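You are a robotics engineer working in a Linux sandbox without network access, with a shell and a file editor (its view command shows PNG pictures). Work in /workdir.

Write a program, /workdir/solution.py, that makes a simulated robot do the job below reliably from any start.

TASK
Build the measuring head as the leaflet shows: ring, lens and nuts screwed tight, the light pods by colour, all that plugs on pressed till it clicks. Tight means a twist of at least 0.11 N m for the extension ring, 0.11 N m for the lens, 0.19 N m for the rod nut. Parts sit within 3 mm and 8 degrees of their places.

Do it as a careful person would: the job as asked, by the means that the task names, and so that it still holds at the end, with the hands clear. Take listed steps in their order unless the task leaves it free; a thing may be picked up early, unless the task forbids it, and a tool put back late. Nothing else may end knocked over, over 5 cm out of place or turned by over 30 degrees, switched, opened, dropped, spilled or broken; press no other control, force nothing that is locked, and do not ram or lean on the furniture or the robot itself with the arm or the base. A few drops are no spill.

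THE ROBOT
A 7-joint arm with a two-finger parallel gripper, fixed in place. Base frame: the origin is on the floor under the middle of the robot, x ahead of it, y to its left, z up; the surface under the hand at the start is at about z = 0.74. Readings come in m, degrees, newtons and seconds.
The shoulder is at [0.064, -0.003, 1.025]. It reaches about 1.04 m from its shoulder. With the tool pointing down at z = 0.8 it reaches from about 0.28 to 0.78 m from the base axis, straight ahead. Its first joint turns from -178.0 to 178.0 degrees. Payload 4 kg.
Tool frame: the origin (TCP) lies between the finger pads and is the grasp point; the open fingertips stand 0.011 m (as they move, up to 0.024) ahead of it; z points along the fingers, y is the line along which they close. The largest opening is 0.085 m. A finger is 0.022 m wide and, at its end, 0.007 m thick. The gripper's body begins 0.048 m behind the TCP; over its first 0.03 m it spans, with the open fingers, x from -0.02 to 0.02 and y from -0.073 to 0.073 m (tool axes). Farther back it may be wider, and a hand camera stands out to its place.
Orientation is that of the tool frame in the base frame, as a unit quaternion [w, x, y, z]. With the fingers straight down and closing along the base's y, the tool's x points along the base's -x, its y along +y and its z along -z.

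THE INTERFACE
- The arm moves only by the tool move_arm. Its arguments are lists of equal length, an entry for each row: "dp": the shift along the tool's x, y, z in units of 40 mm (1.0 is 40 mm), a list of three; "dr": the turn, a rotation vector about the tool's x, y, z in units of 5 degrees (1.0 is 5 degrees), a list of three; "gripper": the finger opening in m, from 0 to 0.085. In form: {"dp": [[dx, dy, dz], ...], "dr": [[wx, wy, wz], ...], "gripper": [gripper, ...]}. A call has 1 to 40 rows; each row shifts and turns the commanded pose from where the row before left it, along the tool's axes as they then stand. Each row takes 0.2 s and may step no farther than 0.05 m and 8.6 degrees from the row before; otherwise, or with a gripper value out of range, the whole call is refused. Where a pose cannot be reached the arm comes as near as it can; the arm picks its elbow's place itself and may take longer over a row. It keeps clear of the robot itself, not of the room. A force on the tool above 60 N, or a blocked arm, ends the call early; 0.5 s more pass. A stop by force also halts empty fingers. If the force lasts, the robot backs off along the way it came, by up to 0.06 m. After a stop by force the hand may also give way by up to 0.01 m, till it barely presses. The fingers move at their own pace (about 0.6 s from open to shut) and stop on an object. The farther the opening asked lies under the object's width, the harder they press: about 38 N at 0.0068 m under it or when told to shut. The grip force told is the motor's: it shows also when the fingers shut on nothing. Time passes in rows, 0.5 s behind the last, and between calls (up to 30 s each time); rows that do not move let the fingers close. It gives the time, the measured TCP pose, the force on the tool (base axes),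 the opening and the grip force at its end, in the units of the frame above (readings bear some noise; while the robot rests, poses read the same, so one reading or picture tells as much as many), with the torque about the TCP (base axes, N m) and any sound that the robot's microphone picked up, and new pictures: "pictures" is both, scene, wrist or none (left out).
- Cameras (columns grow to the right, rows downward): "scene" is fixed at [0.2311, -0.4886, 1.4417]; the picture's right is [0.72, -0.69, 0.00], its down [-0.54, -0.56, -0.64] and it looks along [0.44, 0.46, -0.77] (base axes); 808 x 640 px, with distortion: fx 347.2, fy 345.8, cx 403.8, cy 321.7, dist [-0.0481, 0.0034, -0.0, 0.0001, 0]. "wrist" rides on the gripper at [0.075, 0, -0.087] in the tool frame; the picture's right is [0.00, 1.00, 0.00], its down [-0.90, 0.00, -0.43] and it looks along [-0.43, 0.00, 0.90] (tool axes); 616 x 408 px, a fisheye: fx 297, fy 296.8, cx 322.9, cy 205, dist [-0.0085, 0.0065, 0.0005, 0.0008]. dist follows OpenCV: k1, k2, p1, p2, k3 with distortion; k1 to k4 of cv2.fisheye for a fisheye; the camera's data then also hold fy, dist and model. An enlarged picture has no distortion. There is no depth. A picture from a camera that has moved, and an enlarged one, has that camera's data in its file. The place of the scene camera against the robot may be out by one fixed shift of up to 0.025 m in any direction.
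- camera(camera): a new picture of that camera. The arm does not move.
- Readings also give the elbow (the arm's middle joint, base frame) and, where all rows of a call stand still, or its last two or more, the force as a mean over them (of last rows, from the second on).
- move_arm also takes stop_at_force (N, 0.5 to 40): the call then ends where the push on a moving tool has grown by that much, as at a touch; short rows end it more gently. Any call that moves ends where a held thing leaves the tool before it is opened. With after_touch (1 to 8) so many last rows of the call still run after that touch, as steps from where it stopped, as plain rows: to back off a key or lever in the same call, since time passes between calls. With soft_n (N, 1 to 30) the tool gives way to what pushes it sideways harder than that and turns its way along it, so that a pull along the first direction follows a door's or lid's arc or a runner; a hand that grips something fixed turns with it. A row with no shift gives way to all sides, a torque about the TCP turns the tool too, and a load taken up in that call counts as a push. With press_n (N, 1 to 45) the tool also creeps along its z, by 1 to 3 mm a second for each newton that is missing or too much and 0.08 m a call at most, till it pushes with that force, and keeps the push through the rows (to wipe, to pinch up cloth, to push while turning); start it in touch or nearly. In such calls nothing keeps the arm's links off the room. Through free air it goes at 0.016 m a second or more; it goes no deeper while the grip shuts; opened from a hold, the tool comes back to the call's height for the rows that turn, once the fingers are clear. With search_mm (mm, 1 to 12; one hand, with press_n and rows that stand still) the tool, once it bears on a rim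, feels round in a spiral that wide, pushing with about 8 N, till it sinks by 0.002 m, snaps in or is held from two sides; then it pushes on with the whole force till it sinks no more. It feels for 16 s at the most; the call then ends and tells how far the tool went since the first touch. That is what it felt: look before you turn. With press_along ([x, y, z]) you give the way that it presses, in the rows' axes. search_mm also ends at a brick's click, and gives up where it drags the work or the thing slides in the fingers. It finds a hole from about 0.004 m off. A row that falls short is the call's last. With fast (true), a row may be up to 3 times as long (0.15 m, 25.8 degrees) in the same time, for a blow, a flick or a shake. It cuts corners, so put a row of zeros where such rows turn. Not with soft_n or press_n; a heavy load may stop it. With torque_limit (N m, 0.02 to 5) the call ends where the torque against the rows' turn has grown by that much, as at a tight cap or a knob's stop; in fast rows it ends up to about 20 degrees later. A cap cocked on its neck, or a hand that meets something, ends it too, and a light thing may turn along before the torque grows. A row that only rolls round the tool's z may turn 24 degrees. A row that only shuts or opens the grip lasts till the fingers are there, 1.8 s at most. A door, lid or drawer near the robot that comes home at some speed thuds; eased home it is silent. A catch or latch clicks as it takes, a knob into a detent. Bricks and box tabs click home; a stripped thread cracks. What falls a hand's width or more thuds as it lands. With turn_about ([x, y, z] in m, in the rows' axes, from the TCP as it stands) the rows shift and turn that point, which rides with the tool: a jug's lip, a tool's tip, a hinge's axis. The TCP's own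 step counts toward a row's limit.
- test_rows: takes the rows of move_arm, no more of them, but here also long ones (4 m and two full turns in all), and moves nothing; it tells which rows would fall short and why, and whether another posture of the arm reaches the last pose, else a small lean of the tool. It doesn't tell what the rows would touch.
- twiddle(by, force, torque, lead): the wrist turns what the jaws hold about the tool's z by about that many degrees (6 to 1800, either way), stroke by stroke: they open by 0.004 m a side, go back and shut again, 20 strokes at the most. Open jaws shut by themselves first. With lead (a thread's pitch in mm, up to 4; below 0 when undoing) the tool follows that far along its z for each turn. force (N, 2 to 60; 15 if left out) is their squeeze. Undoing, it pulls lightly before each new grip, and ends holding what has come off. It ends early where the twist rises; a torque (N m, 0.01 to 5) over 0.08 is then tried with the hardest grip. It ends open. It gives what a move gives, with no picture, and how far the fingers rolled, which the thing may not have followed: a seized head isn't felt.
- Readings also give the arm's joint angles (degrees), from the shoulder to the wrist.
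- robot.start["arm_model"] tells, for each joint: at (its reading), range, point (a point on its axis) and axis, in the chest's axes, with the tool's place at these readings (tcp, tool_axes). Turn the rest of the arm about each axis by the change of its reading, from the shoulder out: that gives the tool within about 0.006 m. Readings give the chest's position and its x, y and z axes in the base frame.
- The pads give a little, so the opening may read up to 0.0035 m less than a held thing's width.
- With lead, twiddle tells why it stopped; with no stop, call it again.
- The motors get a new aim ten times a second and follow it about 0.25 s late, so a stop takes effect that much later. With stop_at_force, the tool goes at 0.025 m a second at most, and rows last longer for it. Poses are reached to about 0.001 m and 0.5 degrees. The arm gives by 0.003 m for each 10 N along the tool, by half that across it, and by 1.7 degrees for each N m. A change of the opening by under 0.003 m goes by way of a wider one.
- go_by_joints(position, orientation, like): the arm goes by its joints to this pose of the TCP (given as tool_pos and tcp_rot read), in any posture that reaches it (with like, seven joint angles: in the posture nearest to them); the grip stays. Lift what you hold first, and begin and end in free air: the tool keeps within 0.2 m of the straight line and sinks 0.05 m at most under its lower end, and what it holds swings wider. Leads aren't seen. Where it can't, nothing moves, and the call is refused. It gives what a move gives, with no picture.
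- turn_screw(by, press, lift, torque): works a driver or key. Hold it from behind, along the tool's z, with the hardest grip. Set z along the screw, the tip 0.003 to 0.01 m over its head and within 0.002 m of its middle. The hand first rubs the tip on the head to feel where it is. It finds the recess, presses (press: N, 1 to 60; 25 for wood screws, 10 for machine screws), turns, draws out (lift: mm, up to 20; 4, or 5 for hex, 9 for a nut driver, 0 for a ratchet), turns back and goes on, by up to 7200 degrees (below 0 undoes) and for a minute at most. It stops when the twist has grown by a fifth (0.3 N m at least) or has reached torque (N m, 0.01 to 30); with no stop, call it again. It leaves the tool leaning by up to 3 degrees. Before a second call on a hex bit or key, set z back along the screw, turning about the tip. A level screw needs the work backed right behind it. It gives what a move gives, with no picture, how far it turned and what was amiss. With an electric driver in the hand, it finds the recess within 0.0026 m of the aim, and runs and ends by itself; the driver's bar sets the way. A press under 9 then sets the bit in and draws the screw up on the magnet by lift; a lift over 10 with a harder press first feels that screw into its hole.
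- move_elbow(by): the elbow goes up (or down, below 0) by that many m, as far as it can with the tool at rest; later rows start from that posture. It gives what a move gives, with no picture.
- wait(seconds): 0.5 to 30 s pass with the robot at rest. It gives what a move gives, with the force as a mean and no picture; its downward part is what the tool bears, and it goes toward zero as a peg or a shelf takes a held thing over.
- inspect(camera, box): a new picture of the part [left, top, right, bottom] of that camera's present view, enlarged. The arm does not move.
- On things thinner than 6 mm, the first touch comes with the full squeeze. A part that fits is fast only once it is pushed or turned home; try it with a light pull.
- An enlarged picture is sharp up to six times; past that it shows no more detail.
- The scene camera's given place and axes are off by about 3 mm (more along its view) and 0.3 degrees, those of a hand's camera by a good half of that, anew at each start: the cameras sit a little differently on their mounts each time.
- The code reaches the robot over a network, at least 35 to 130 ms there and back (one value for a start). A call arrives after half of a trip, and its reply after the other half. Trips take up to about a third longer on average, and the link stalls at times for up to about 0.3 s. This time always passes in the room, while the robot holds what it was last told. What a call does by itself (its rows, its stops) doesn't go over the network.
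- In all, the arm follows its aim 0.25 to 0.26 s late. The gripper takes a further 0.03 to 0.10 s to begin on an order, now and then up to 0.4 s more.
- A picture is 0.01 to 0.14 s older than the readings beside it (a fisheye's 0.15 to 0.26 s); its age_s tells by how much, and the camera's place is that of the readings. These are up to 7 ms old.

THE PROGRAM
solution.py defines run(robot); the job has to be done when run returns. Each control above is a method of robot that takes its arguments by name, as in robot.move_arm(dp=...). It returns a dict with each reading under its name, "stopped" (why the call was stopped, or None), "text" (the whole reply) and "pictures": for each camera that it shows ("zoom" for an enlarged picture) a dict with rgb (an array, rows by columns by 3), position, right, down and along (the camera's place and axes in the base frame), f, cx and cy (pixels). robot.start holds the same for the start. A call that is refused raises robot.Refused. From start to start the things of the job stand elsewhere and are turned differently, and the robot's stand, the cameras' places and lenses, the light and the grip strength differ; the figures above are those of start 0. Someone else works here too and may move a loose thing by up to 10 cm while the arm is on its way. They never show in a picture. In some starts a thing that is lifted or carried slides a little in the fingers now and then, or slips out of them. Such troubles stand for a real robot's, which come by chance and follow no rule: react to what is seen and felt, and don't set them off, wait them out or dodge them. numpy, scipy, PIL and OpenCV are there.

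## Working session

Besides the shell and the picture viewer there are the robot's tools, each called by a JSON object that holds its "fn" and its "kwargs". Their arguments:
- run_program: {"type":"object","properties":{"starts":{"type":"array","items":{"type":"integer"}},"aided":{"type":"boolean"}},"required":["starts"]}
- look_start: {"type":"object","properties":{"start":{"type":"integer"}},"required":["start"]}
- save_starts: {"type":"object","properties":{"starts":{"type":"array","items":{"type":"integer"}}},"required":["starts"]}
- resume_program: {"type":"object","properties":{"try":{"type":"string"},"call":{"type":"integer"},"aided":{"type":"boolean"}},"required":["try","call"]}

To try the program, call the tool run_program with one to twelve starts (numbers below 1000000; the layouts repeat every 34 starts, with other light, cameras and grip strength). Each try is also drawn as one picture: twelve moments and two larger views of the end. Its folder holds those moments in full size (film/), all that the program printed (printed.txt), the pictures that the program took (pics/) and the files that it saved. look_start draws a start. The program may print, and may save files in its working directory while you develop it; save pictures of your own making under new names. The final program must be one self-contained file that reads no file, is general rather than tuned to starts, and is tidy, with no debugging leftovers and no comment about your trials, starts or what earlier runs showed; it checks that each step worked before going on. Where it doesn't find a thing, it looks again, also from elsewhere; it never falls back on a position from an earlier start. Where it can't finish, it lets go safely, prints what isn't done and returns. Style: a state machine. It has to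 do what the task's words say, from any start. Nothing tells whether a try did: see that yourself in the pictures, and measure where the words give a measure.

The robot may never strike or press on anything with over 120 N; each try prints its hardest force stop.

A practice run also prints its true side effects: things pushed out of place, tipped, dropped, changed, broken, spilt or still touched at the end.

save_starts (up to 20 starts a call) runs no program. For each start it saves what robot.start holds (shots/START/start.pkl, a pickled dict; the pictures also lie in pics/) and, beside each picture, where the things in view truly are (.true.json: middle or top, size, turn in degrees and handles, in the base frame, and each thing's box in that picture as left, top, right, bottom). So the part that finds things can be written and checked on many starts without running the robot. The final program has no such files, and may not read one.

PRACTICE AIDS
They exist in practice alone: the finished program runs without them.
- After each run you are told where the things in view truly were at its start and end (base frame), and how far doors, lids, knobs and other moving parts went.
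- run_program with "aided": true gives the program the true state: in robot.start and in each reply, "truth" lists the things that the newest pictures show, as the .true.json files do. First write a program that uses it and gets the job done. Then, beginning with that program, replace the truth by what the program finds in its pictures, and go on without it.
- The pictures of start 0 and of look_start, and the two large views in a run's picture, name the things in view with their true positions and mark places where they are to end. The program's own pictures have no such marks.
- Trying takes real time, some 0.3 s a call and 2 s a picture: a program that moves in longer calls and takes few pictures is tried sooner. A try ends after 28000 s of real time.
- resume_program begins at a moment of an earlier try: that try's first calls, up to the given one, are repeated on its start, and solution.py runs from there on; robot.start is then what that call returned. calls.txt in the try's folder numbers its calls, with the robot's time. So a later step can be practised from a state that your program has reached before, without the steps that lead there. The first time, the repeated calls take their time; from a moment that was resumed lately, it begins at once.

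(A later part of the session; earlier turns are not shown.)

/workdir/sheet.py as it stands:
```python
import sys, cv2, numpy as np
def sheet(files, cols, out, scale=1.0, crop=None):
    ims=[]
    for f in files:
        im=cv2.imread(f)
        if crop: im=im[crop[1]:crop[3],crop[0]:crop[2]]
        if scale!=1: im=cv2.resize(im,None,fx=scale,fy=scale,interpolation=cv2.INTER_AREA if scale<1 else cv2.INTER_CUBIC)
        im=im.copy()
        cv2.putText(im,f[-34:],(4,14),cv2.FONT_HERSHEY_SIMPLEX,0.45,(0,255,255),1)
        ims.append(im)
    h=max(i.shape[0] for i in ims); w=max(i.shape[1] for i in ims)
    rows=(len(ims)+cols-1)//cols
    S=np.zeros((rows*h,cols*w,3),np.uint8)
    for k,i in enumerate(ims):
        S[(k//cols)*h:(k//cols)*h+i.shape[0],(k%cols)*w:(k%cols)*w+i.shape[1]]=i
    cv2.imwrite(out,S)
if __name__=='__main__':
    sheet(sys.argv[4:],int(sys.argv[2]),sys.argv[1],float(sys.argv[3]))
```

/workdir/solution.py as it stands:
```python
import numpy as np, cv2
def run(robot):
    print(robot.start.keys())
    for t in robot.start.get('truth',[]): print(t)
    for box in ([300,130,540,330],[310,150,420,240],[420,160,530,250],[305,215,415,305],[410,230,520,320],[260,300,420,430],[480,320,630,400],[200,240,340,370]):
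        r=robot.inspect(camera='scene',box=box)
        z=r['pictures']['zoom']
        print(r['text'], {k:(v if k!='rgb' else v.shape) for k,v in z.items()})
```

{"fn": "run_program", "kwargs": {"starts": [2], "aided": true}}

```text
start 2: the program ran to its end; ended at 1 s after 8 calls; force stops 0; side effects: none; picture: runs/004_start2/film.png
truly, at the start (base frame, m): spacer tube middle [0.616, 0.175, 0.785], turned -102.0 degrees; spacer tube middle [0.606, 0.13, 0.785], turned -102.0 degrees; light bridge middle [0.671, -0.535, 0.748], turned 102.0 degrees; camera middle [0.301, 0.0, 0.755], turned 54.0 degrees; extension ring middle [0.371, -0.09, 0.748], turned 135.0 degrees; lens middle [0.503, 0.091, 0.758], turned -9.0 degrees; filter middle [0.575, -0.129, 0.745], turned 162.0 degrees; line laser middle [0.482, 0.017, 0.761], turned 178.0 degrees; line laser middle [0.392, -0.206, 0.761], turned -52.0 degrees; light driver middle [0.475, -0.019, 0.749], turned 168.0 degrees; rod nut middle [0.401, -0.269, 0.747], turned -115.0 degrees; rod nut middle [0.519, -0.393, 0.747], turned -28.0 degrees; light pod middle [0.355, -0.473, 0.747], turned 109.0 degrees; light pod middle [0.352, -0.36, 0.747], turned -112.0 degrees; light pod middle [0.498, -0.451, 0.747], turned 11.0 degrees; light pod middle [0.582, -0.291, 0.747], turned 28.0 degrees
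truly, at the end (base frame, m): spacer tube middle [0.616, 0.175, 0.785], turned -102.0 degrees; spacer tube middle [0.606, 0.13, 0.785], turned -102.0 degrees; light bridge middle [0.671, -0.535, 0.748], turned 102.0 degrees; camera middle [0.301, 0.0, 0.755], turned 54.0 degrees; extension ring middle [0.371, -0.09, 0.748], turned 135.0 degrees; lens middle [0.503, 0.091, 0.758], turned -9.0 degrees; filter middle [0.575, -0.129, 0.745], turned 162.0 degrees; line laser middle [0.482, 0.017, 0.761], turned 178.0 degrees; line laser middle [0.392, -0.206, 0.761], turned -52.0 degrees; light driver middle [0.475, -0.019, 0.749], turned 168.0 degrees; rod nut middle [0.401, -0.269, 0.747], turned -115.0 degrees; rod nut middle [0.519, -0.393, 0.747], turned -28.0 degrees; light pod middle [0.355, -0.473, 0.747], turned 109.0 degrees; light pod middle [0.352, -0.36, 0.747], turned -112.0 degrees; light pod middle [0.498, -0.451, 0.747], turned 11.0 degrees; light pod middle [0.582, -0.291, 0.747], turned 28.0 degrees
': 28.0, 'tilt': 0, 'foot_top_z': [0.74, 0.755]}
3.14 times; it has an f, cx and cy of its own {'position': array([ 0.0676, -0.4923,  1.285 ]), 'right': array([ 0.402 , -0.9156,  0.    ]), 'down': array([-0.5842, -0.2565, -0.77  ]), 'along': array([ 0.7051,  0.3095, -0.638 ]), 'f': 1282.1, 'cx': 351.9, 'cy': 615.0, 'age_s': 0.037, 'rgb': (641, 808, 3)}
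6.96 times; it has an f, cx and cy of its own {'position': array([ 0.0676, -0.4923,  1.285 ]), 'right': array([ 0.402 , -0.9156,  0.    ]), 'down': array([-0.5842, -0.2565, -0.77  ]), 'along': array([ 0.7051,  0.3095, -0.638 ]), 'f': 2836.5, 'cx': 676.9, 'cy': 1212.8, 'age_s': 0.05, 'rgb': (641, 808, 3)}
6.95 times; it has an f, cx and cy of its own {'position': array([ 0.0676, -0.4923,  1.285 ]), 'right': array([ 0.402 , -0.9156,  0.    ]), 'down': array([-0.5842, -0.2565, -0.77  ]), 'along': array([ 0.7051,  0.3095, -0.638 ]), 'f': 2833.8, 'cx': -96.5, 'cy': 1142.1, 'age_s': 0.039, 'rgb': (641, 808, 3)}
7.04 times; it has an f, cx and cy of its own {'position': array([ 0.0676, -0.4923,  1.285 ]), 'right': array([ 0.402 , -0.9156,  0.    ]), 'down': array([-0.5842, -0.2565, -0.77  ]), 'along': array([ 0.7051,  0.3095, -0.638 ]), 'f': 2872.0, 'cx': 714.4, 'cy': 759.2, 'age_s': 0.039, 'rgb': (641, 808, 3)}
7.05 times; it has an f, cx and cy of its own {'position': array([ 0.0676, -0.4923,  1.285 ]), 'right': array([ 0.402 , -0.9156,  0.    ]), 'down': array([-0.5842, -0.2565, -0.77  ]), 'along': array([ 0.7051,  0.3095, -0.638 ]), 'f': 2874.8, 'cx': -30.3, 'cy': 653.0, 'age_s': 0.052, 'rgb': (641, 808, 3)}
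4.87 times; it has an f, cx and cy of its own {'position': array([ 0.0676, -0.4923,  1.285 ]), 'right': array([ 0.402 , -0.9156,  0.    ]), 'down': array([-0.5842, -0.2565, -0.77  ]), 'along': array([ 0.7051,  0.3095, -0.638 ]), 'f': 1985.5, 'cx': 717.7, 'cy': 106.8, 'age_s': 0.041, 'rgb': (641, 808, 3)}
5.26 times; it has an f, cx and cy of its own {'position': array([ 0.0676, -0.4923,  1.285 ]), 'right': array([ 0.402 , -0.9156,  0.    ]), 'down': array([-0.5842, -0.2565, -0.77  ]), 'along': array([ 0.7051,  0.3095, -0.638 ]), 'f': 2144.4, 'cx': -401.3, 'cy': 114.8, 'age_s': 0.021, 'rgb': (641, 808, 3)}
4.84 times; it has an f, cx and cy of its own {'position': array([ 0.0676, -0.4923,  1.285 ]), 'right': array([ 0.402 , -0.9156,  0.    ]), 'down': array([-0.5842, -0.2565, -0.77  ]), 'along': array([ 0.7051,  0.3095, -0.638 ]), 'f': 1975.0, 'cx': 1059.2, 'cy': 403.0, 'age_s': 0.034, 'rgb': (641, 808, 3)}
```

```bash
cd /workdir; ls -R runs/004_start2; cat runs/004_start2/calls.txt; head -c 3000 runs/004_start2/printed.txt
```

```text
runs/004_start2:
calls.txt
film
film.png
pics
printed.txt
solution.py

runs/004_start2/film:
00_0s.png
01_0s.png
02_0s.png
03_0s.png
04_0s.png
05_0s.png
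06_1s.png
07_1s.png
08_1s.png
09_1s.png
10_1s.png
11_1s.png

runs/004_start2/pics:
000_scene.json
000_scene.png
000_wrist.json
000_wrist.png
001_zoom.json
001_zoom.png
002_zoom.json
002_zoom.png
003_zoom.json
003_zoom.png
004_zoom.json
004_zoom.png
005_zoom.json
005_zoom.png
006_zoom.json
006_zoom.png
007_zoom.json
007_zoom.png
008_zoom.json
008_zoom.png
1 0.1 s inspect
2 0.2 s inspect
3 0.3 s inspect
4 0.4 s inspect
5 0.4 s inspect
6 0.5 s inspect
7 0.6 s inspect
8 0.7 s inspect
dict_keys(['stopped', 'text', 'time', 'tool_pos', 'tcp_rot', 'contact_force', 'wrist_torque', 'width', 'gripper_force', 'joint angles', 'elbow', 'chest position', 'chest axes', 'truth', 'pictures', 'arm_model'])
{'name': 'spacer tube', 'centre': [0.616, 0.175, 0.785], 'size': [0.016, 0.016, 0.07], 'yaw': -102.0, 'tilt': 0, 'foot_top_z': [0.75, 0.82]}
{'name': 'spacer tube', 'centre': [0.606, 0.13, 0.785], 'size': [0.016, 0.016, 0.07], 'yaw': -102.0, 'tilt': 0, 'foot_top_z': [0.75, 0.82]}
{'name': 'light bridge', 'centre': [0.671, -0.535, 0.748], 'size': [0.192, 0.058, 0.017], 'yaw': 102.0, 'tilt': 0, 'foot_top_z': [0.74, 0.757]}
{'name': 'camera', 'centre': [0.301, 0.0, 0.755], 'size': [0.036, 0.036, 0.03], 'yaw': 54.0, 'tilt': 0, 'foot_top_z': [0.74, 0.77]}
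{'name': 'extension ring', 'centre': [0.371, -0.09, 0.748], 'size': [0.032, 0.032, 0.016], 'yaw': 135.0, 'tilt': 0, 'foot_top_z': [0.74, 0.756]}
{'name': 'lens', 'centre': [0.503, 0.091, 0.758], 'size': [0.032, 0.032, 0.037], 'yaw': -9.0, 'tilt': 0, 'foot_top_z': [0.74, 0.777]}
{'name': 'filter', 'centre': [0.575, -0.129, 0.745], 'size': [0.032, 0.032, 0.011], 'yaw': 162.0, 'tilt': 0, 'foot_top_z': [0.74, 0.751]}
{'name': 'line laser', 'centre': [0.482, 0.017, 0.761], 'size': [0.014, 0.014, 0.042], 'yaw': 178.0, 'tilt': 0, 'foot_top_z': [0.74, 0.782]}
{'name': 'line laser', 'centre': [0.392, -0.206, 0.761], 'size': [0.014, 0.014, 0.042], 'yaw': -52.0, 'tilt': 0, 'foot_top_z': [0.74, 0.782]}
{'name': 'light driver', 'centre': [0.475, -0.019, 0.749], 'size': [0.044, 0.02, 0.018], 'yaw': 168.0, 'tilt': 0, 'foot_top_z': [0.74, 0.758]}
{'name': 'rod nut', 'centre': [0.401, -0.269, 0.747], 'size': [0.026, 0.026, 0.015], 'yaw': -115.0, 'tilt': 0, 'foot_top_z': [0.74, 0.755]}
{'name': 'rod nut', 'centre': [0.519, -0.393, 0.747], 'size': [0.026, 0.026, 0.015], 'yaw': -28.0, 'tilt': 0, 'foot_top_z': [0.74, 0.755]}
{'name': 'light pod', 'centre': [0.355, -0.473, 0.747], 'size': [0.018, 0.018, 0.015], 'yaw': 109.0, 'tilt': 0, 'foot_top_z': [0.74, 0.755]}
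{'name': 'light pod', 'centre': [0.352, -0.36, 0.747], 'size': [0.018, 0.018, 0.015], 'yaw': -112.0, 'tilt': 0, 'foot_top_z': [0.74, 0.755]}
{'name': 'light pod', 'centre': [0.498, -0.451, 0.747], 'size': [0.018, 0.018, 0.015], 'yaw': 11.0, 'tilt': 0, 'foot_top_z': [0.74, 0.755]}
{'name': 'light pod', 'centre': [0.582, -0.291, 0.747], 'size': [0.018, 0.018, 0.015], 'yaw': 28.0, 'tilt': 0, 'foot_top_z': [0.74, 0.755]}
3.14 times; it has an f, cx and cy of its own {'position': array([ 0.0676, -0.4923,  1.285 ]), 'right': array([ 0.402 , -0.9156,  0.    ]), 'down': array([-0.5842, -0.2565, -0.77  ]), 'along': array([ 0.7051,  0.3095, -0.638 ]), 'f': 1282.1, 'cx': 351.9, 'cy': 615.0, 'age_s': 0.037, 'rgb': (641, 808, 3)}
6.96 times; it has an f, cx and cy of its own {'position': array([ 0.0676, -0.4923,  1.285 ]), 'right': array([ 0.402 , -0.9156,  0.    ]), 'down': array([-0.5842, -0.2565, -0.77  ]), 'along': array([ 0.7051,  0.3095, -0.638 ]), 'f': 2836.5,
```

```bash
cd /workdir; python3 sheet.py v/a.png 2 1 runs/004_start2/pics/00{2,3,4,5}_zoom.png;  python3 sheet.py v/b.png 2 1 runs/004_start2/pics/00{1,6,7,8}_zoom.png
```

```text
(no output)
```

View /workdir/v/a.png

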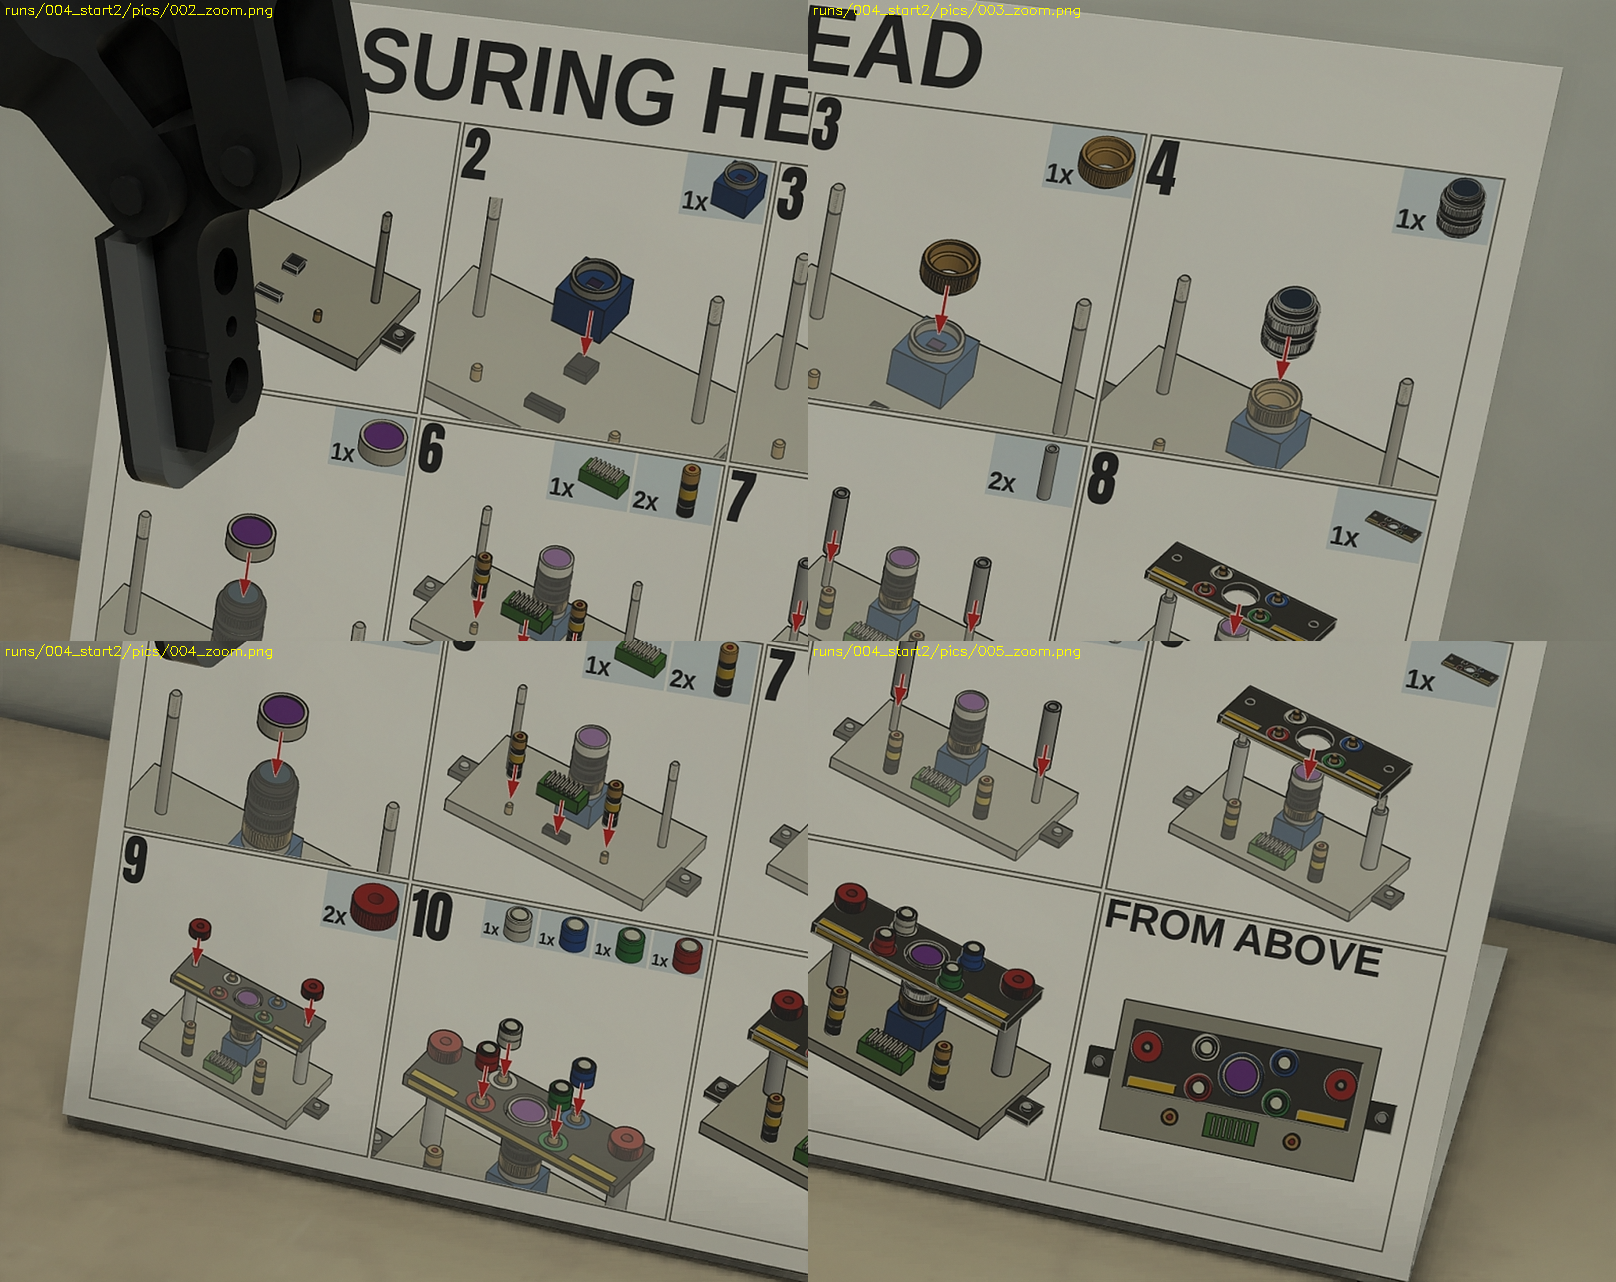

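View /workdir/v/b.png

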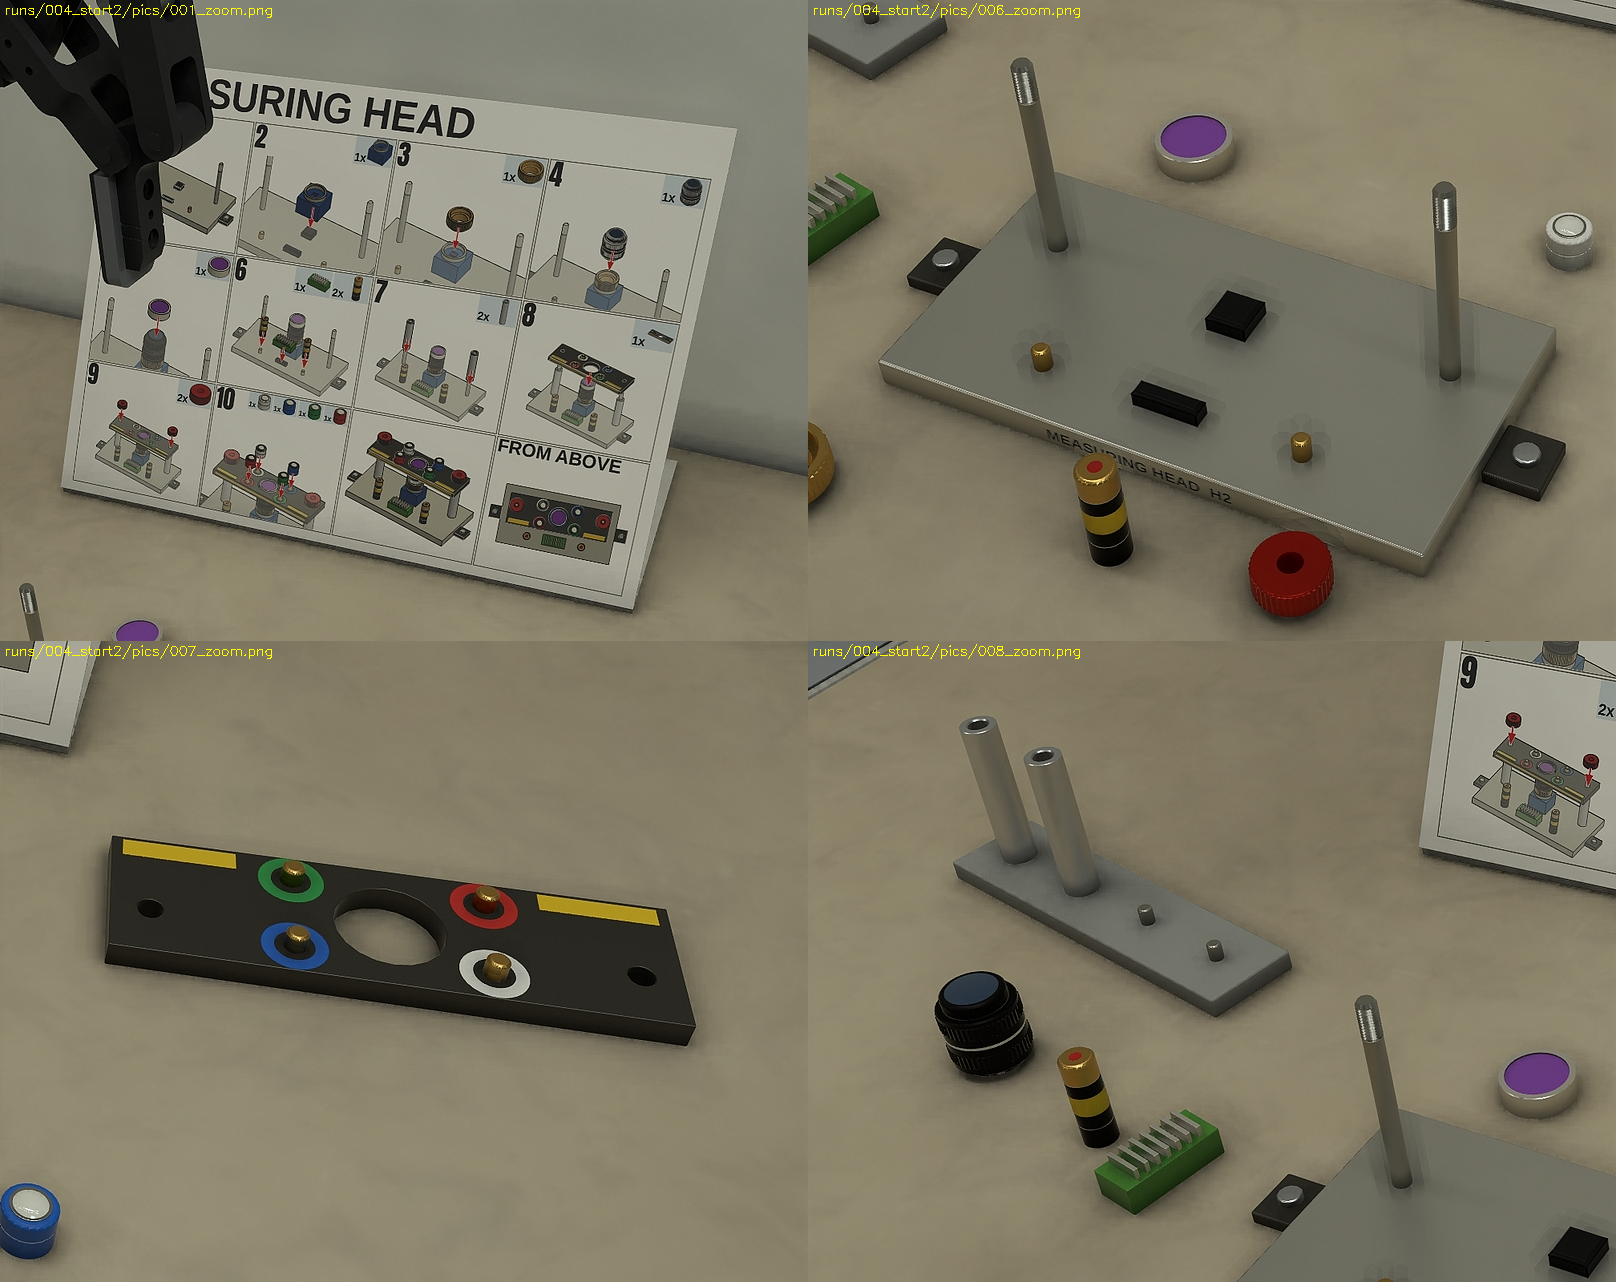

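```bash
cd /workdir
cat > geo.py <<'E'
import json, cv2, numpy as np
def load(p):
    p=p[:-4] if p.endswith('.png') else p
    d=json.load(open(p+'.json')); d={k:(np.array(v,float) if isinstance(v,list) else v) for k,v in d.items()}
    d['rgb']=cv2.imread(p+'.png')[...,::-1].copy()
    return d
def ray(c,u,v):
    x=(u-c['cx'])/c['f']; y=(v-c['cy'])/c.get('fy',c['f'])
    d=x*c['right']+y*c['down']+c['along']
    return d/np.linalg.norm(d)
def at_z(c,u,v,z):
    d=ray(c,u,v); return c['position']+d*(z-c['position'][2])/d[2]
def tri(obs):
    A=np.zeros((3,3));b=np.zeros(3)
    for c,u,v in obs:
        d=ray(c,u,v);M=np.eye(3)-np.outer(d,d);A+=M;b+=M@c['position']
    return np.linalg.solve(A,b)
E
python3 - <<'E'
from geo import *
c=load('runs/004_start2/pics/006_zoom')
for n,(u,v,z) in dict(r1=(1057-808,246,.752),r2=(1450-808,375,.752),p1=(1042-808,366,.752),p2=(1301-808,457,.752),c1=(880-808,362,.752),c2=(1422-808,555,.752),c3=(1555-808,328,.752),c4=(1058-808,171,.752),las=(1110-808,553,.74),nut=(1290-808,562,.755)).items():
    print(n,at_z(c,u,v,z).round(4))
c=load('runs/004_start2/pics/001_zoom')
print(at_z(c,63,490,.74),at_z(c,634,612,.74))
E
cat > xlib.py <<'E'
import numpy as np, cv2
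from scipy.spatial.transform import Rotation as Rot
def q2R(q): return Rot.from_quat([q[1],q[2],q[3],q[0]]).as_matrix()
def R2q(R):
    q=Rot.from_matrix(R).as_quat(); return [float(q[3]),float(q[0]),float(q[1]),float(q[2])]
def down(yaw,tilt=0.0):
    c,s=np.cos(np.radians(yaw)),np.sin(np.radians(yaw))
    R=np.array([[c,s,0],[s,-c,0],[0,0,-1.]])
    return R@Rot.from_euler('y',tilt,degrees=True).as_matrix()
class X:
    def __init__(s,robot):
        s.r=robot; s.last=robot.start; s.g=0.085
    @property
    def p(s): return np.array(s.last['tool_pos'])
    @property
    def R(s): return q2R(s.last['tcp_rot'])
    def show(s,tag=''):
        l=s.last
        print(tag,'t',l['time'],'p',l['tool_pos'],'rot',np.round(Rot.from_matrix(s.R).as_euler('ZYX',degrees=True),2),'F',l['contact_force'],'T',l['wrist_torque'],'w',l['width'],l['gripper_force'],'j',l['joint angles'],'stop',l['stopped'])
    def rows(s,p,R,step=0.04,turn=8.0):
        p0,R0=s.p,s.R
        rv=Rot.from_matrix(R0.T@R).as_rotvec()
        n=int(max(1,np.ceil(np.linalg.norm(p-p0)/step),np.ceil(np.degrees(np.linalg.norm(rv))/turn)))
        dp=[];dr=[]
        for i in range(n):
            Ri=R0@Rot.from_rotvec(rv*i/n).as_matrix()
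            dp.append((Ri.T@(p-p0)/n/0.04).tolist()); dr.append((np.degrees(rv)/n/5).tolist())
        return dp,dr
    def go(s,p,R=None,g=None,step=0.04,rest=0,**k):
        if R is None: R=s.R
        if g is not None: s.g=g
        dp,dr=s.rows(np.array(p,float),R,step)
        dp+=[[0,0,0]]*rest; dr+=[[0,0,0]]*rest
        s.last=s.r.move_arm(dp=dp,dr=dr,gripper=[s.g]*len(dp),**k)
        return s.last
    def jgo(s,p,R):
        p=np.array(p,float)
        az=np.degrees(np.arctan2(p[1],p[0]-0.06)); yaw=np.degrees(np.arctan2(R[1,0],R[0,0]))
        j7=(yaw-az+180)%360-180
        s.last=s.r.go_by_joints(position=p.tolist(),orientation=R2q(R),like=[az,25,0,85,0,70,j7])
        return s.last
    def zoom(s,box): return s.r.inspect(camera='wrist',box=box)['pictures']['zoom']
E
cat > x1.py <<'E'
def run(robot):
    x=X(robot); x.show()
    c=np.array([0.49,-0.19,0.95])
    x.jgo(c,down(-20)); x.show('jgo'); print(x.last['text'])
    for i in range(3):
        x.last=robot.move_arm(dp=[[0,0,0]],dr=[[0,0,0]],gripper=[0.085]); x.show('zero')
    for i in range(3):
        x.go(c,down(-20)); x.show('again')
    r=robot.camera(camera='wrist'); print(r['text']); print({k:(v if k!='rgb' else v.shape) for k,v in r['pictures']['wrist'].items()})
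    for box in ([0,0,616,408],[170,100,476,304],[220,140,426,276],[20,20,226,156],[270,170,373,238],[220,100,420,300]):
        r=robot.inspect(camera='wrist',box=box); print(r['text']); print({k:(v if k!='rgb' else v.shape) for k,v in r['pictures']['zoom'].items()})
    x.go(c+[0.1,0.1,0],down(40)); x.show('m')
    x.go(c+[0.1,0.1,0],down(40)); x.show('m')
    x.go(c,down(-80),pictures='both'); x.show('m')
    x.go(c,down(-80)); x.show('m')
    print(robot.test_rows(dp=[[0,0,0],[5,5,0],[5,5,0]],dr=[[0,0,10],[0,0,0],[0,0,0]],gripper=[0.085]*3))
E
cat xlib.py x1.py > solution.py
```

```text
r1 [ 0.5061 -0.1013  0.752 ]
r2 [ 0.5064 -0.2698  0.752 ]
p1 [ 0.4508 -0.1321  0.752 ]
p2 [ 0.451  -0.2389  0.752 ]
c1 [ 0.4287 -0.077   0.752 ]
c2 [ 0.4302 -0.2957  0.752 ]
c3 [ 0.5433 -0.2954  0.752 ]
c4 [ 0.5432 -0.0767  0.752 ]
las [ 0.3966 -0.1942  0.74  ]
nut [ 0.4082 -0.2585  0.755 ]
[0.71768854 0.03129922 0.74      ] [ 0.74856821 -0.39923252  0.74      ]
```

{"fn": "run_program", "kwargs": {"starts": [2]}}

```text
start 2: the program ran to its end; ended at 21 s after 19 calls; force stops 0; side effects: none; picture: runs/005_start2/film.png
truly, at the start (base frame, m): spacer tube middle [0.616, 0.175, 0.785], turned -102.0 degrees; spacer tube middle [0.606, 0.13, 0.785], turned -102.0 degrees; light bridge middle [0.671, -0.535, 0.748], turned 102.0 degrees; camera middle [0.301, 0.0, 0.755], turned 54.0 degrees; extension ring middle [0.371, -0.09, 0.748], turned 135.0 degrees; lens middle [0.503, 0.091, 0.758], turned -9.0 degrees; filter middle [0.575, -0.129, 0.745], turned 162.0 degrees; line laser middle [0.482, 0.017, 0.761], turned 178.0 degrees; line laser middle [0.392, -0.206, 0.761], turned -52.0 degrees; light driver middle [0.475, -0.019, 0.749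], turned 168.0 degrees; rod nut middle [0.401, -0.269, 0.747], turned -115.0 degrees; rod nut middle [0.519, -0.393, 0.747], turned -28.0 degrees; light pod middle [0.355, -0.473, 0.747], turned 109.0 degrees; light pod middle [0.352, -0.36, 0.747], turned -112.0 degrees; light pod middle [0.498, -0.451, 0.747], turned 11.0 degrees; light pod middle [0.582, -0.291, 0.747], turned 28.0 degrees
truly, at the end (base frame, m): spacer tube middle [0.616, 0.175, 0.785], turned -102.0 degrees; spacer tube middle [0.606, 0.13, 0.785], turned -102.0 degrees; light bridge middle [0.671, -0.535, 0.748], turned 102.0 degrees; camera middle [0.301, 0.0, 0.755], turned 54.0 degrees; extension ring middle [0.371, -0.09, 0.748], turned 135.0 degrees; lens middle [0.503, 0.091, 0.758], turned -9.0 degrees; filter middle [0.575, -0.129, 0.745], turned 162.0 degrees; line laser middle [0.482, 0.017, 0.761], turned 178.0 degrees; line laser middle [0.392, -0.206, 0.761], turned -52.0 degrees; light driver middle [0.475, -0.019, 0.749], turned 168.0 degrees; rod nut middle [0.401, -0.269, 0.747], turned -115.0 degrees; rod nut middle [0.519, -0.393, 0.747], turned -28.0 degrees; light pod middle [0.355, -0.473, 0.747], turned 109.0 degrees; light pod middle [0.352, -0.36, 0.747], turned -112.0 degrees; light pod middle [0.498, -0.451, 0.747], turned 11.0 degrees; light pod middle [0.582, -0.291, 0.747], turned 28.0 degrees
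ray([-0.4058,  0.1473, -0.902 ]), 'f': 143.6, 'cx': 307.8, 'cy': 307.8, 'age_s': 0.21, 'rgb': (616, 616, 3)}
1.74 times; it has an f, cx and cy of its own
{'position': array([ 0.5606, -0.2146,  1.038 ]), 'right': array([-3.397e-01, -9.405e-01, -8.000e-04]), 'down': array([-0.8484,  0.306 ,  0.4318]), 'along': array([-0.4059,  0.1473, -0.9019]), 'f': 516.4, 'cx': 307.6, 'cy': 314.4, 'age_s': 0.223, 'rgb': (616, 616, 3)}
2.81 times; it has an f, cx and cy of its own
{'position': array([ 0.5606, -0.2145,  1.038 ]), 'right': array([-3.396e-01, -9.406e-01, -8.000e-04]), 'down': array([-0.8484,  0.306 ,  0.4318]), 'along': array([-0.4059,  0.1473, -0.9019]), 'f': 833.6, 'cx': 307.4, 'cy': 298.5, 'age_s': 0.236, 'rgb': (616, 616, 3)}
1.05 times; it has an f, cx and cy of its own
{'position': array([ 0.5606, -0.2145,  1.0379]), 'right': array([-3.396e-01, -9.406e-01, -8.000e-04]), 'down': array([-0.8484,  0.306 ,  0.4318]), 'along': array([-0.4059,  0.1473, -0.9019]), 'f': 312.4, 'cx': 669.8, 'cy': 669.8, 'age_s': 0.216, 'rgb': (616, 616, 3)}
5.89 times; it has an f, cx and cy of its own
{'position': array([ 0.5606, -0.2145,  1.0379]), 'right': array([-3.396e-01, -9.406e-01, -8.000e-04]), 'down': array([-0.8484,  0.306 ,  0.4318]), 'along': array([-0.4059,  0.1473, -0.9019]), 'f': 1749.7, 'cx': 316.4, 'cy': 313.7, 'age_s': 0.239, 'rgb': (616, 616, 3)}
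2.83 times; it has an f, cx and cy of its own
{'position': array([ 0.5606, -0.2145,  1.0379]), 'right': array([-3.396e-01, -9.406e-01, -8.000e-04]), 'down': array([-0.8484,  0.306 ,  0.4319]), 'along': array([-0.4059,  0.1473, -0.9019]), 'f': 839.2, 'cx': 317.4, 'cy': 324.5, 'age_s': 0.218, 'rgb': (616, 616, 3)}
m t 15.6 p [0.5908, -0.0906, 0.9503] rot [ 39.62   0.48 179.69] F [0.1, 0.0, 0.0] T [-0.01, 0.01, 0.0] w 0.0855 0.0 j [-14.4, 35.9, -8.8, 74.4, 6.1, 70.2, 44.8] stop None
m t 16.3 p [0.59, -0.0907, 0.9488] rot [  39.99   -0.29 -179.86] F [-0.7, 0.2, -0.8] T [-0.03, -0.05, 0.02] w 0.0855 0.1 j [-15.2, 35.8, -9.3, 74.9, 5.5, 69.7, 45.7] stop None
m t 19.9 p [0.4899, -0.1904, 0.9498] rot [-7.9860e+01 -1.0000e-02 -1.7984e+02] F [0.6, -0.3, -0.4] T [0.04, 0.01, 0.01] w 0.0855 0.1 j [-10.1, 27.2, 20.9, 90.6, -10.5, 64.1, -46.4] stop None
m t 20.7 p [0.4906, -0.189, 0.9498] rot [-7.9770e+01 -7.0000e-02  1.7991e+02] F [0.3, 0.5, 0.2] T [0.0, 0.02, 0.0] w 0.0855 0.1 j [-10.0, 27.3, 20.9, 90.5, -10.4, 64.1, -46.5] stop None
{'stopped': None, 'text': 'every row is in reach', 'every row is in reach': '', 'pictures': {}}
```

```bash
cd /workdir; head -32 runs/005_start2/printed.txt | cut -c1-260; cat runs/005_start2/calls.txt | tr '\n' ';'; ls runs/005_start2/pics | tr '\n' ' '; python3 sheet.py v/a.png 3 1 runs/005_start2/pics/00[1-6]*.png
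```

```text
 t 0.0 p [0.4003, -0.2264, 1.1004] rot [180.   0. 180.] F [0.2, -0.7, -0.1] T [0.05, 0.01, 0.03] w 0.0855 0.1 j [-14.4, 13.3, 25.5, 82.2, -5.7, 85.8, -140.2] stop None
jgo t 8.2 p [0.4899, -0.1895, 0.9499] rot [-19.92   0.   180.  ] F [0.3, 0.6, 0.3] T [0.01, 0.02, -0.01] w 0.0855 0.0 j [-20.0, 26.6, 6.0, 90.1, -3.1, 63.4, 6.8] stop None
time: 8.2
tool_pos: [0.4899, -0.1895, 0.9499]
tcp_rot: [0.0, 0.985, -0.173, 0.0]
contact_force: [0.3, 0.6, 0.3]
wrist_torque: [0.01, 0.02, -0.01]
width: 0.0855
gripper_force: 0.0
joint angles: [-20.0, 26.6, 6.0, 90.1, -3.1, 63.4, 6.8]
elbow: [0.2358, -0.0679, 1.4015]
chest position: [0.0, 0.0002, 1.0248]
chest axes: [[1.0, 0.0, 0.0], [0.0, 1.0, 0.0], [0.0, 0.0, 1.0]]
zero t 8.9 p [0.4899, -0.1896, 0.9498] rot [-1.9920e+01  2.0000e-02 -1.7989e+02] F [-0.1, -0.9, 0.0] T [0.0, 0.02, 0.0] w 0.0855 0.0 j [-20.0, 26.6, 6.0, 90.1, -3.1, 63.4, 6.8] stop None
zero t 9.7 p [0.4899, -0.1897, 0.95] rot [-1.9920e+01  2.0000e-02 -1.7989e+02] F [-0.5, 0.1, 0.6] T [0.01, 0.02, 0.02] w 0.0855 0.1 j [-20.0, 26.6, 6.0, 90.1, -3.1, 63.4, 6.8] stop None
zero t 10.5 p [0.4899, -0.1897, 0.9499] rot [-1.9920e+01  2.0000e-02 -1.7989e+02] F [-0.6, -0.4, 0.4] T [0.02, 0.02, -0.01] w 0.0855 0.0 j [-20.0, 26.6, 6.0, 90.1, -3.1, 63.4, 6.8] stop None
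again t 11.3 p [0.4903, -0.1908, 0.9501] rot [-1.9920e+01  2.0000e-02 -1.7989e+02] F [0.7, 0.0, -0.2] T [0.04, -0.01, -0.02] w 0.0855 0.0 j [-20.1, 26.7, 6.0, 90.0, -3.1, 63.5, 6.9] stop None
again t 12.0 p [0.4899, -0.1897, 0.9502] rot [-19.92   0.   180.  ] F [0.6, 0.4, -0.3] T [-0.01, 0.01, -0.01] w 0.0855 0.0 j [-20.0, 26.6, 6.0, 90.1, -3.1, 63.4, 6.8] stop None
again t 12.8 p [0.4899, -0.1898, 0.9502] rot [-1.9920e+01  2.0000e-02 -1.7989e+02] F [0.4, -0.7, -0.9] T [0.01, -0.01, 0.0] w 0.0855 0.0 j [-20.0, 26.6, 6.0, 90.1, -3.1, 63.4, 6.8] stop None
taken
{'position': array([ 0.5606, -0.2145,  1.038 ]), 'right': array([-3.397e-01, -9.405e-01, -8.000e-04]), 'down': array([-0.8485,  0.306 ,  0.4317]), 'along': array([-0.4058,  0.1473, -0.902 ]), 'f': 297.0, 'cx': 322.9, 'cy': 205.0, 'fy': 296.8, 'dist': array([-0
0.48 times; it has an f, cx and cy of its own
{'position': array([ 0.5606, -0.2146,  1.038 ]), 'right': array([-3.397e-01, -9.405e-01, -8.000e-04]), 'down': array([-0.8485,  0.306 ,  0.4318]), 'along': array([-0.4058,  0.1473, -0.902 ]), 'f': 143.6, 'cx': 307.8, 'cy': 307.8, 'age_s': 0.21, 'rgb': (616, 61
1.74 times; it has an f, cx and cy of its own
{'position': array([ 0.5606, -0.2146,  1.038 ]), 'right': array([-3.397e-01, -9.405e-01, -8.000e-04]), 'down': array([-0.8484,  0.306 ,  0.4318]), 'along': array([-0.4059,  0.1473, -0.9019]), 'f': 516.4, 'cx': 307.6, 'cy': 314.4, 'age_s': 0.223, 'rgb': (616, 6
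2.81 times; it has an f, cx and cy of its own
{'position': array([ 0.5606, -0.2145,  1.038 ]), 'right': array([-3.396e-01, -9.406e-01, -8.000e-04]), 'down': array([-0.8484,  0.306 ,  0.4318]), 'along': array([-0.4059,  0.1473, -0.9019]), 'f': 833.6, 'cx': 307.4, 'cy': 298.5, 'age_s': 0.236, 'rgb': (616, 6
1.05 times; it has an f, cx and cy of its own
{'position': array([ 0.5606, -0.2145,  1.0379]), 'right': array([-3.396e-01, -9.406e-01, -8.000e-04]), 'down': array([-0.8484,  0.306 ,  0.4318]), 'along': array([-0.4059,  0.1473, -0.9019]), 'f': 312.4, 'cx': 669.8, 'cy': 669.8, 'age_s': 0.216, 'rgb': (616, 6
5.89 times; it has an f, cx and cy of its own
{'position': array([ 0.5606, -0.2145,  1.0379]), 'right': array([-3.396e-01, -9.406e-01, -8.000e-04]), 'down': array([-0.8484,  0.306 ,  0.4318]), 'along': array([-0.4059,  0.1473, -0.9019]), 'f': 1749.7, 'cx': 316.4, 'cy': 313.7, 'age_s': 0.239, 'rgb': (616, 
2.83 times; it has an f, cx and cy of its own
1 8.2 s go_by_joints;2 8.9 s move_arm;3 9.7 s move_arm;4 10.5 s move_arm;5 11.3 s move_arm;6 12.0 s move_arm;7 12.8 s move_arm;8 12.9 s camera;9 13.0 s inspect;10 13.0 s inspect;11 13.1 s inspect;12 13.2 s inspect;13 13.3 s inspect;14 13.4 s inspect;15 15.6 s move_arm;16 16.3 s move_arm;17 19.9 s move_arm;18 20.7 s move_arm;19 20.8 s test_rows;000_scene.json 000_scene.png 000_wrist.json 000_wrist.png 009_wrist.json 009_wrist.png 010_zoom.json 010_zoom.png 011_zoom.json 011_zoom.png 012_zoom.json 012_zoom.png 013_zoom.json 013_zoom.png 015_zoom.json 015_zoom.png 016_zoom.json 016_zoom.png 019_scene.json 019_scene.png 019_wrist.json 019_wrist.png [ WARN:0@0.012] global loadsave.cpp:275 findDecoder imread_('runs/005_start2/pics/00[1-6]*.png'): can't open/read file: check file path/integrity
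Traceback (most recent call last):
  File "/workdir/sheet.py", line 18, in <module>
    sheet(sys.argv[4:],int(sys.argv[2]),sys.argv[1],float(sys.argv[3]))
    ~~~~~^^^^^^^^^^^^^^^^^^^^^^^^^^^^^^^^^^^^^^^^^^^^^^^^^^^^^^^^^^^^^^
  File "/workdir/sheet.py", line 8, in sheet
    im=im.copy()
       ^^^^^^^
AttributeError: 'NoneType' object has no attribute 'copy'
```

View /workdir/v/a.png

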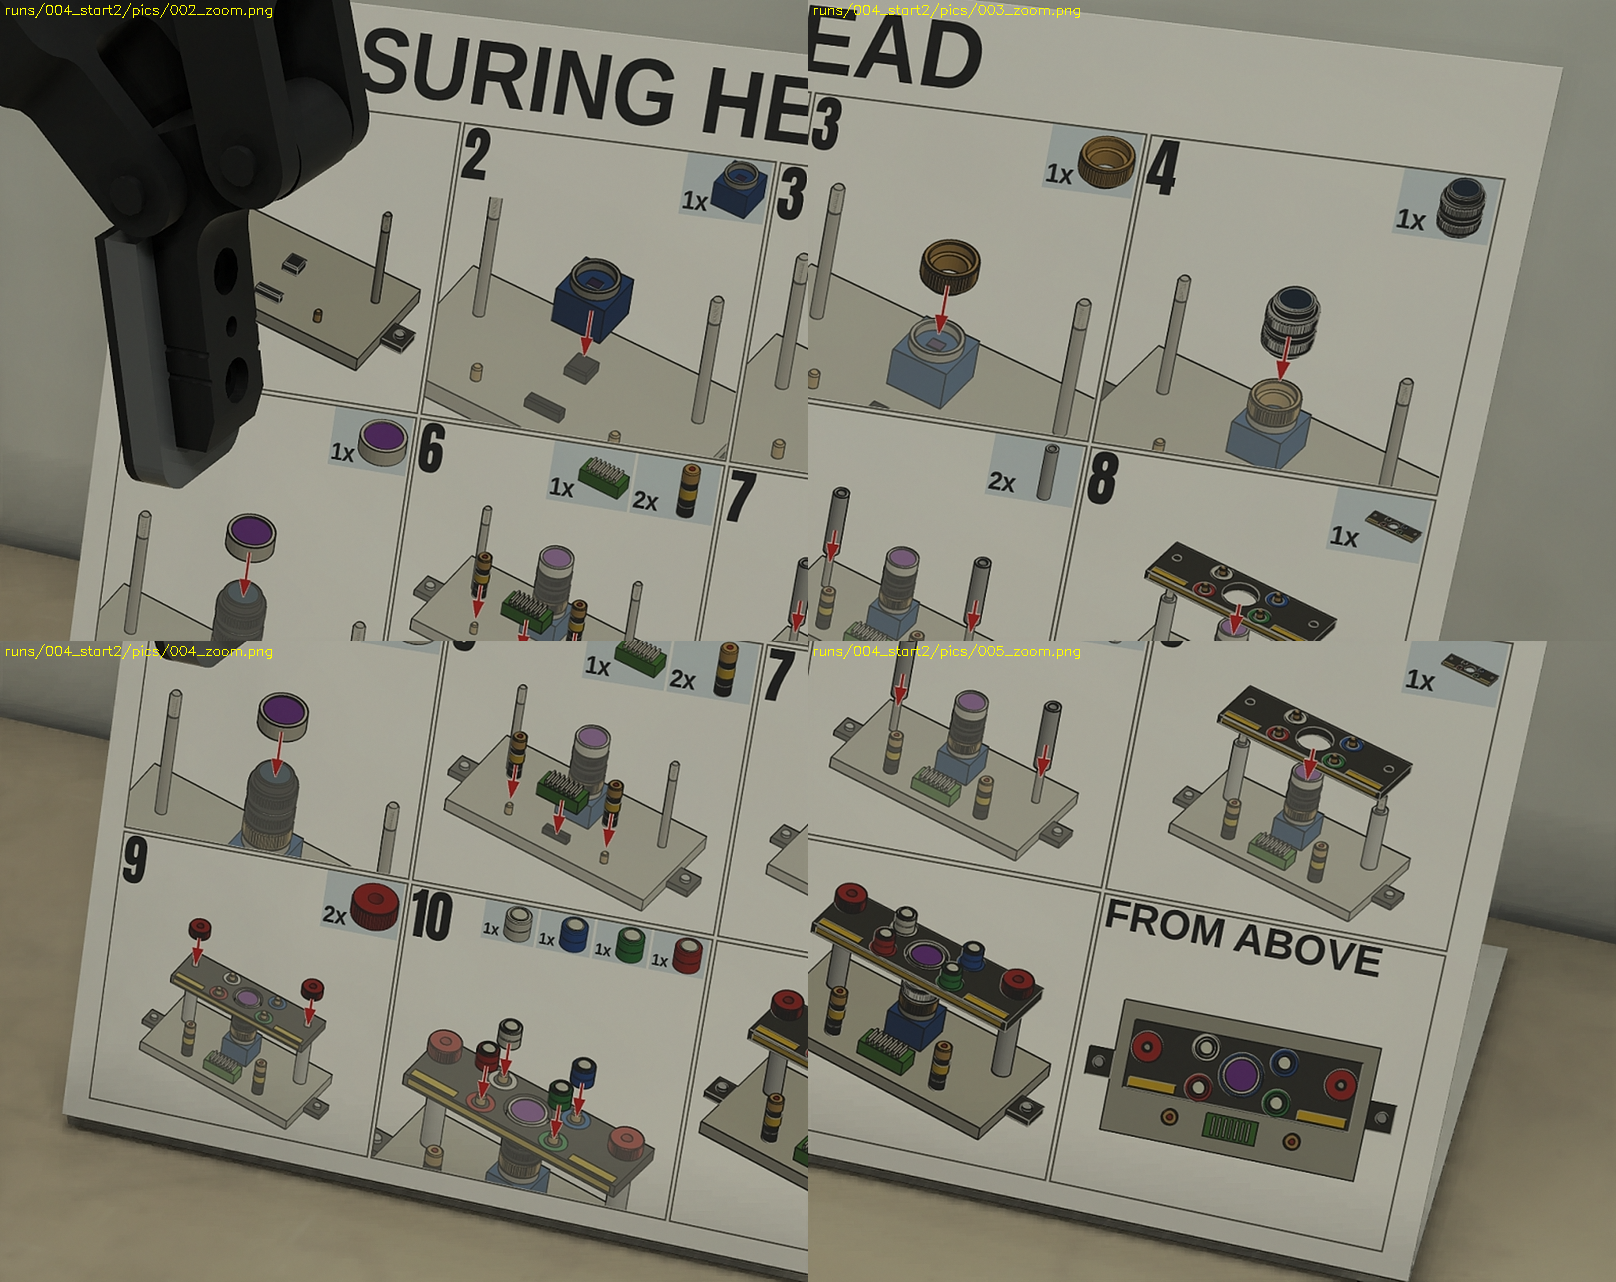

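```bash
cd /workdir; python3 sheet.py v/a.png 3 0.8 runs/005_start2/pics/{009_wrist,010_zoom,011_zoom,012_zoom,013_zoom,015_zoom}.png
```

```text
(no output)
```

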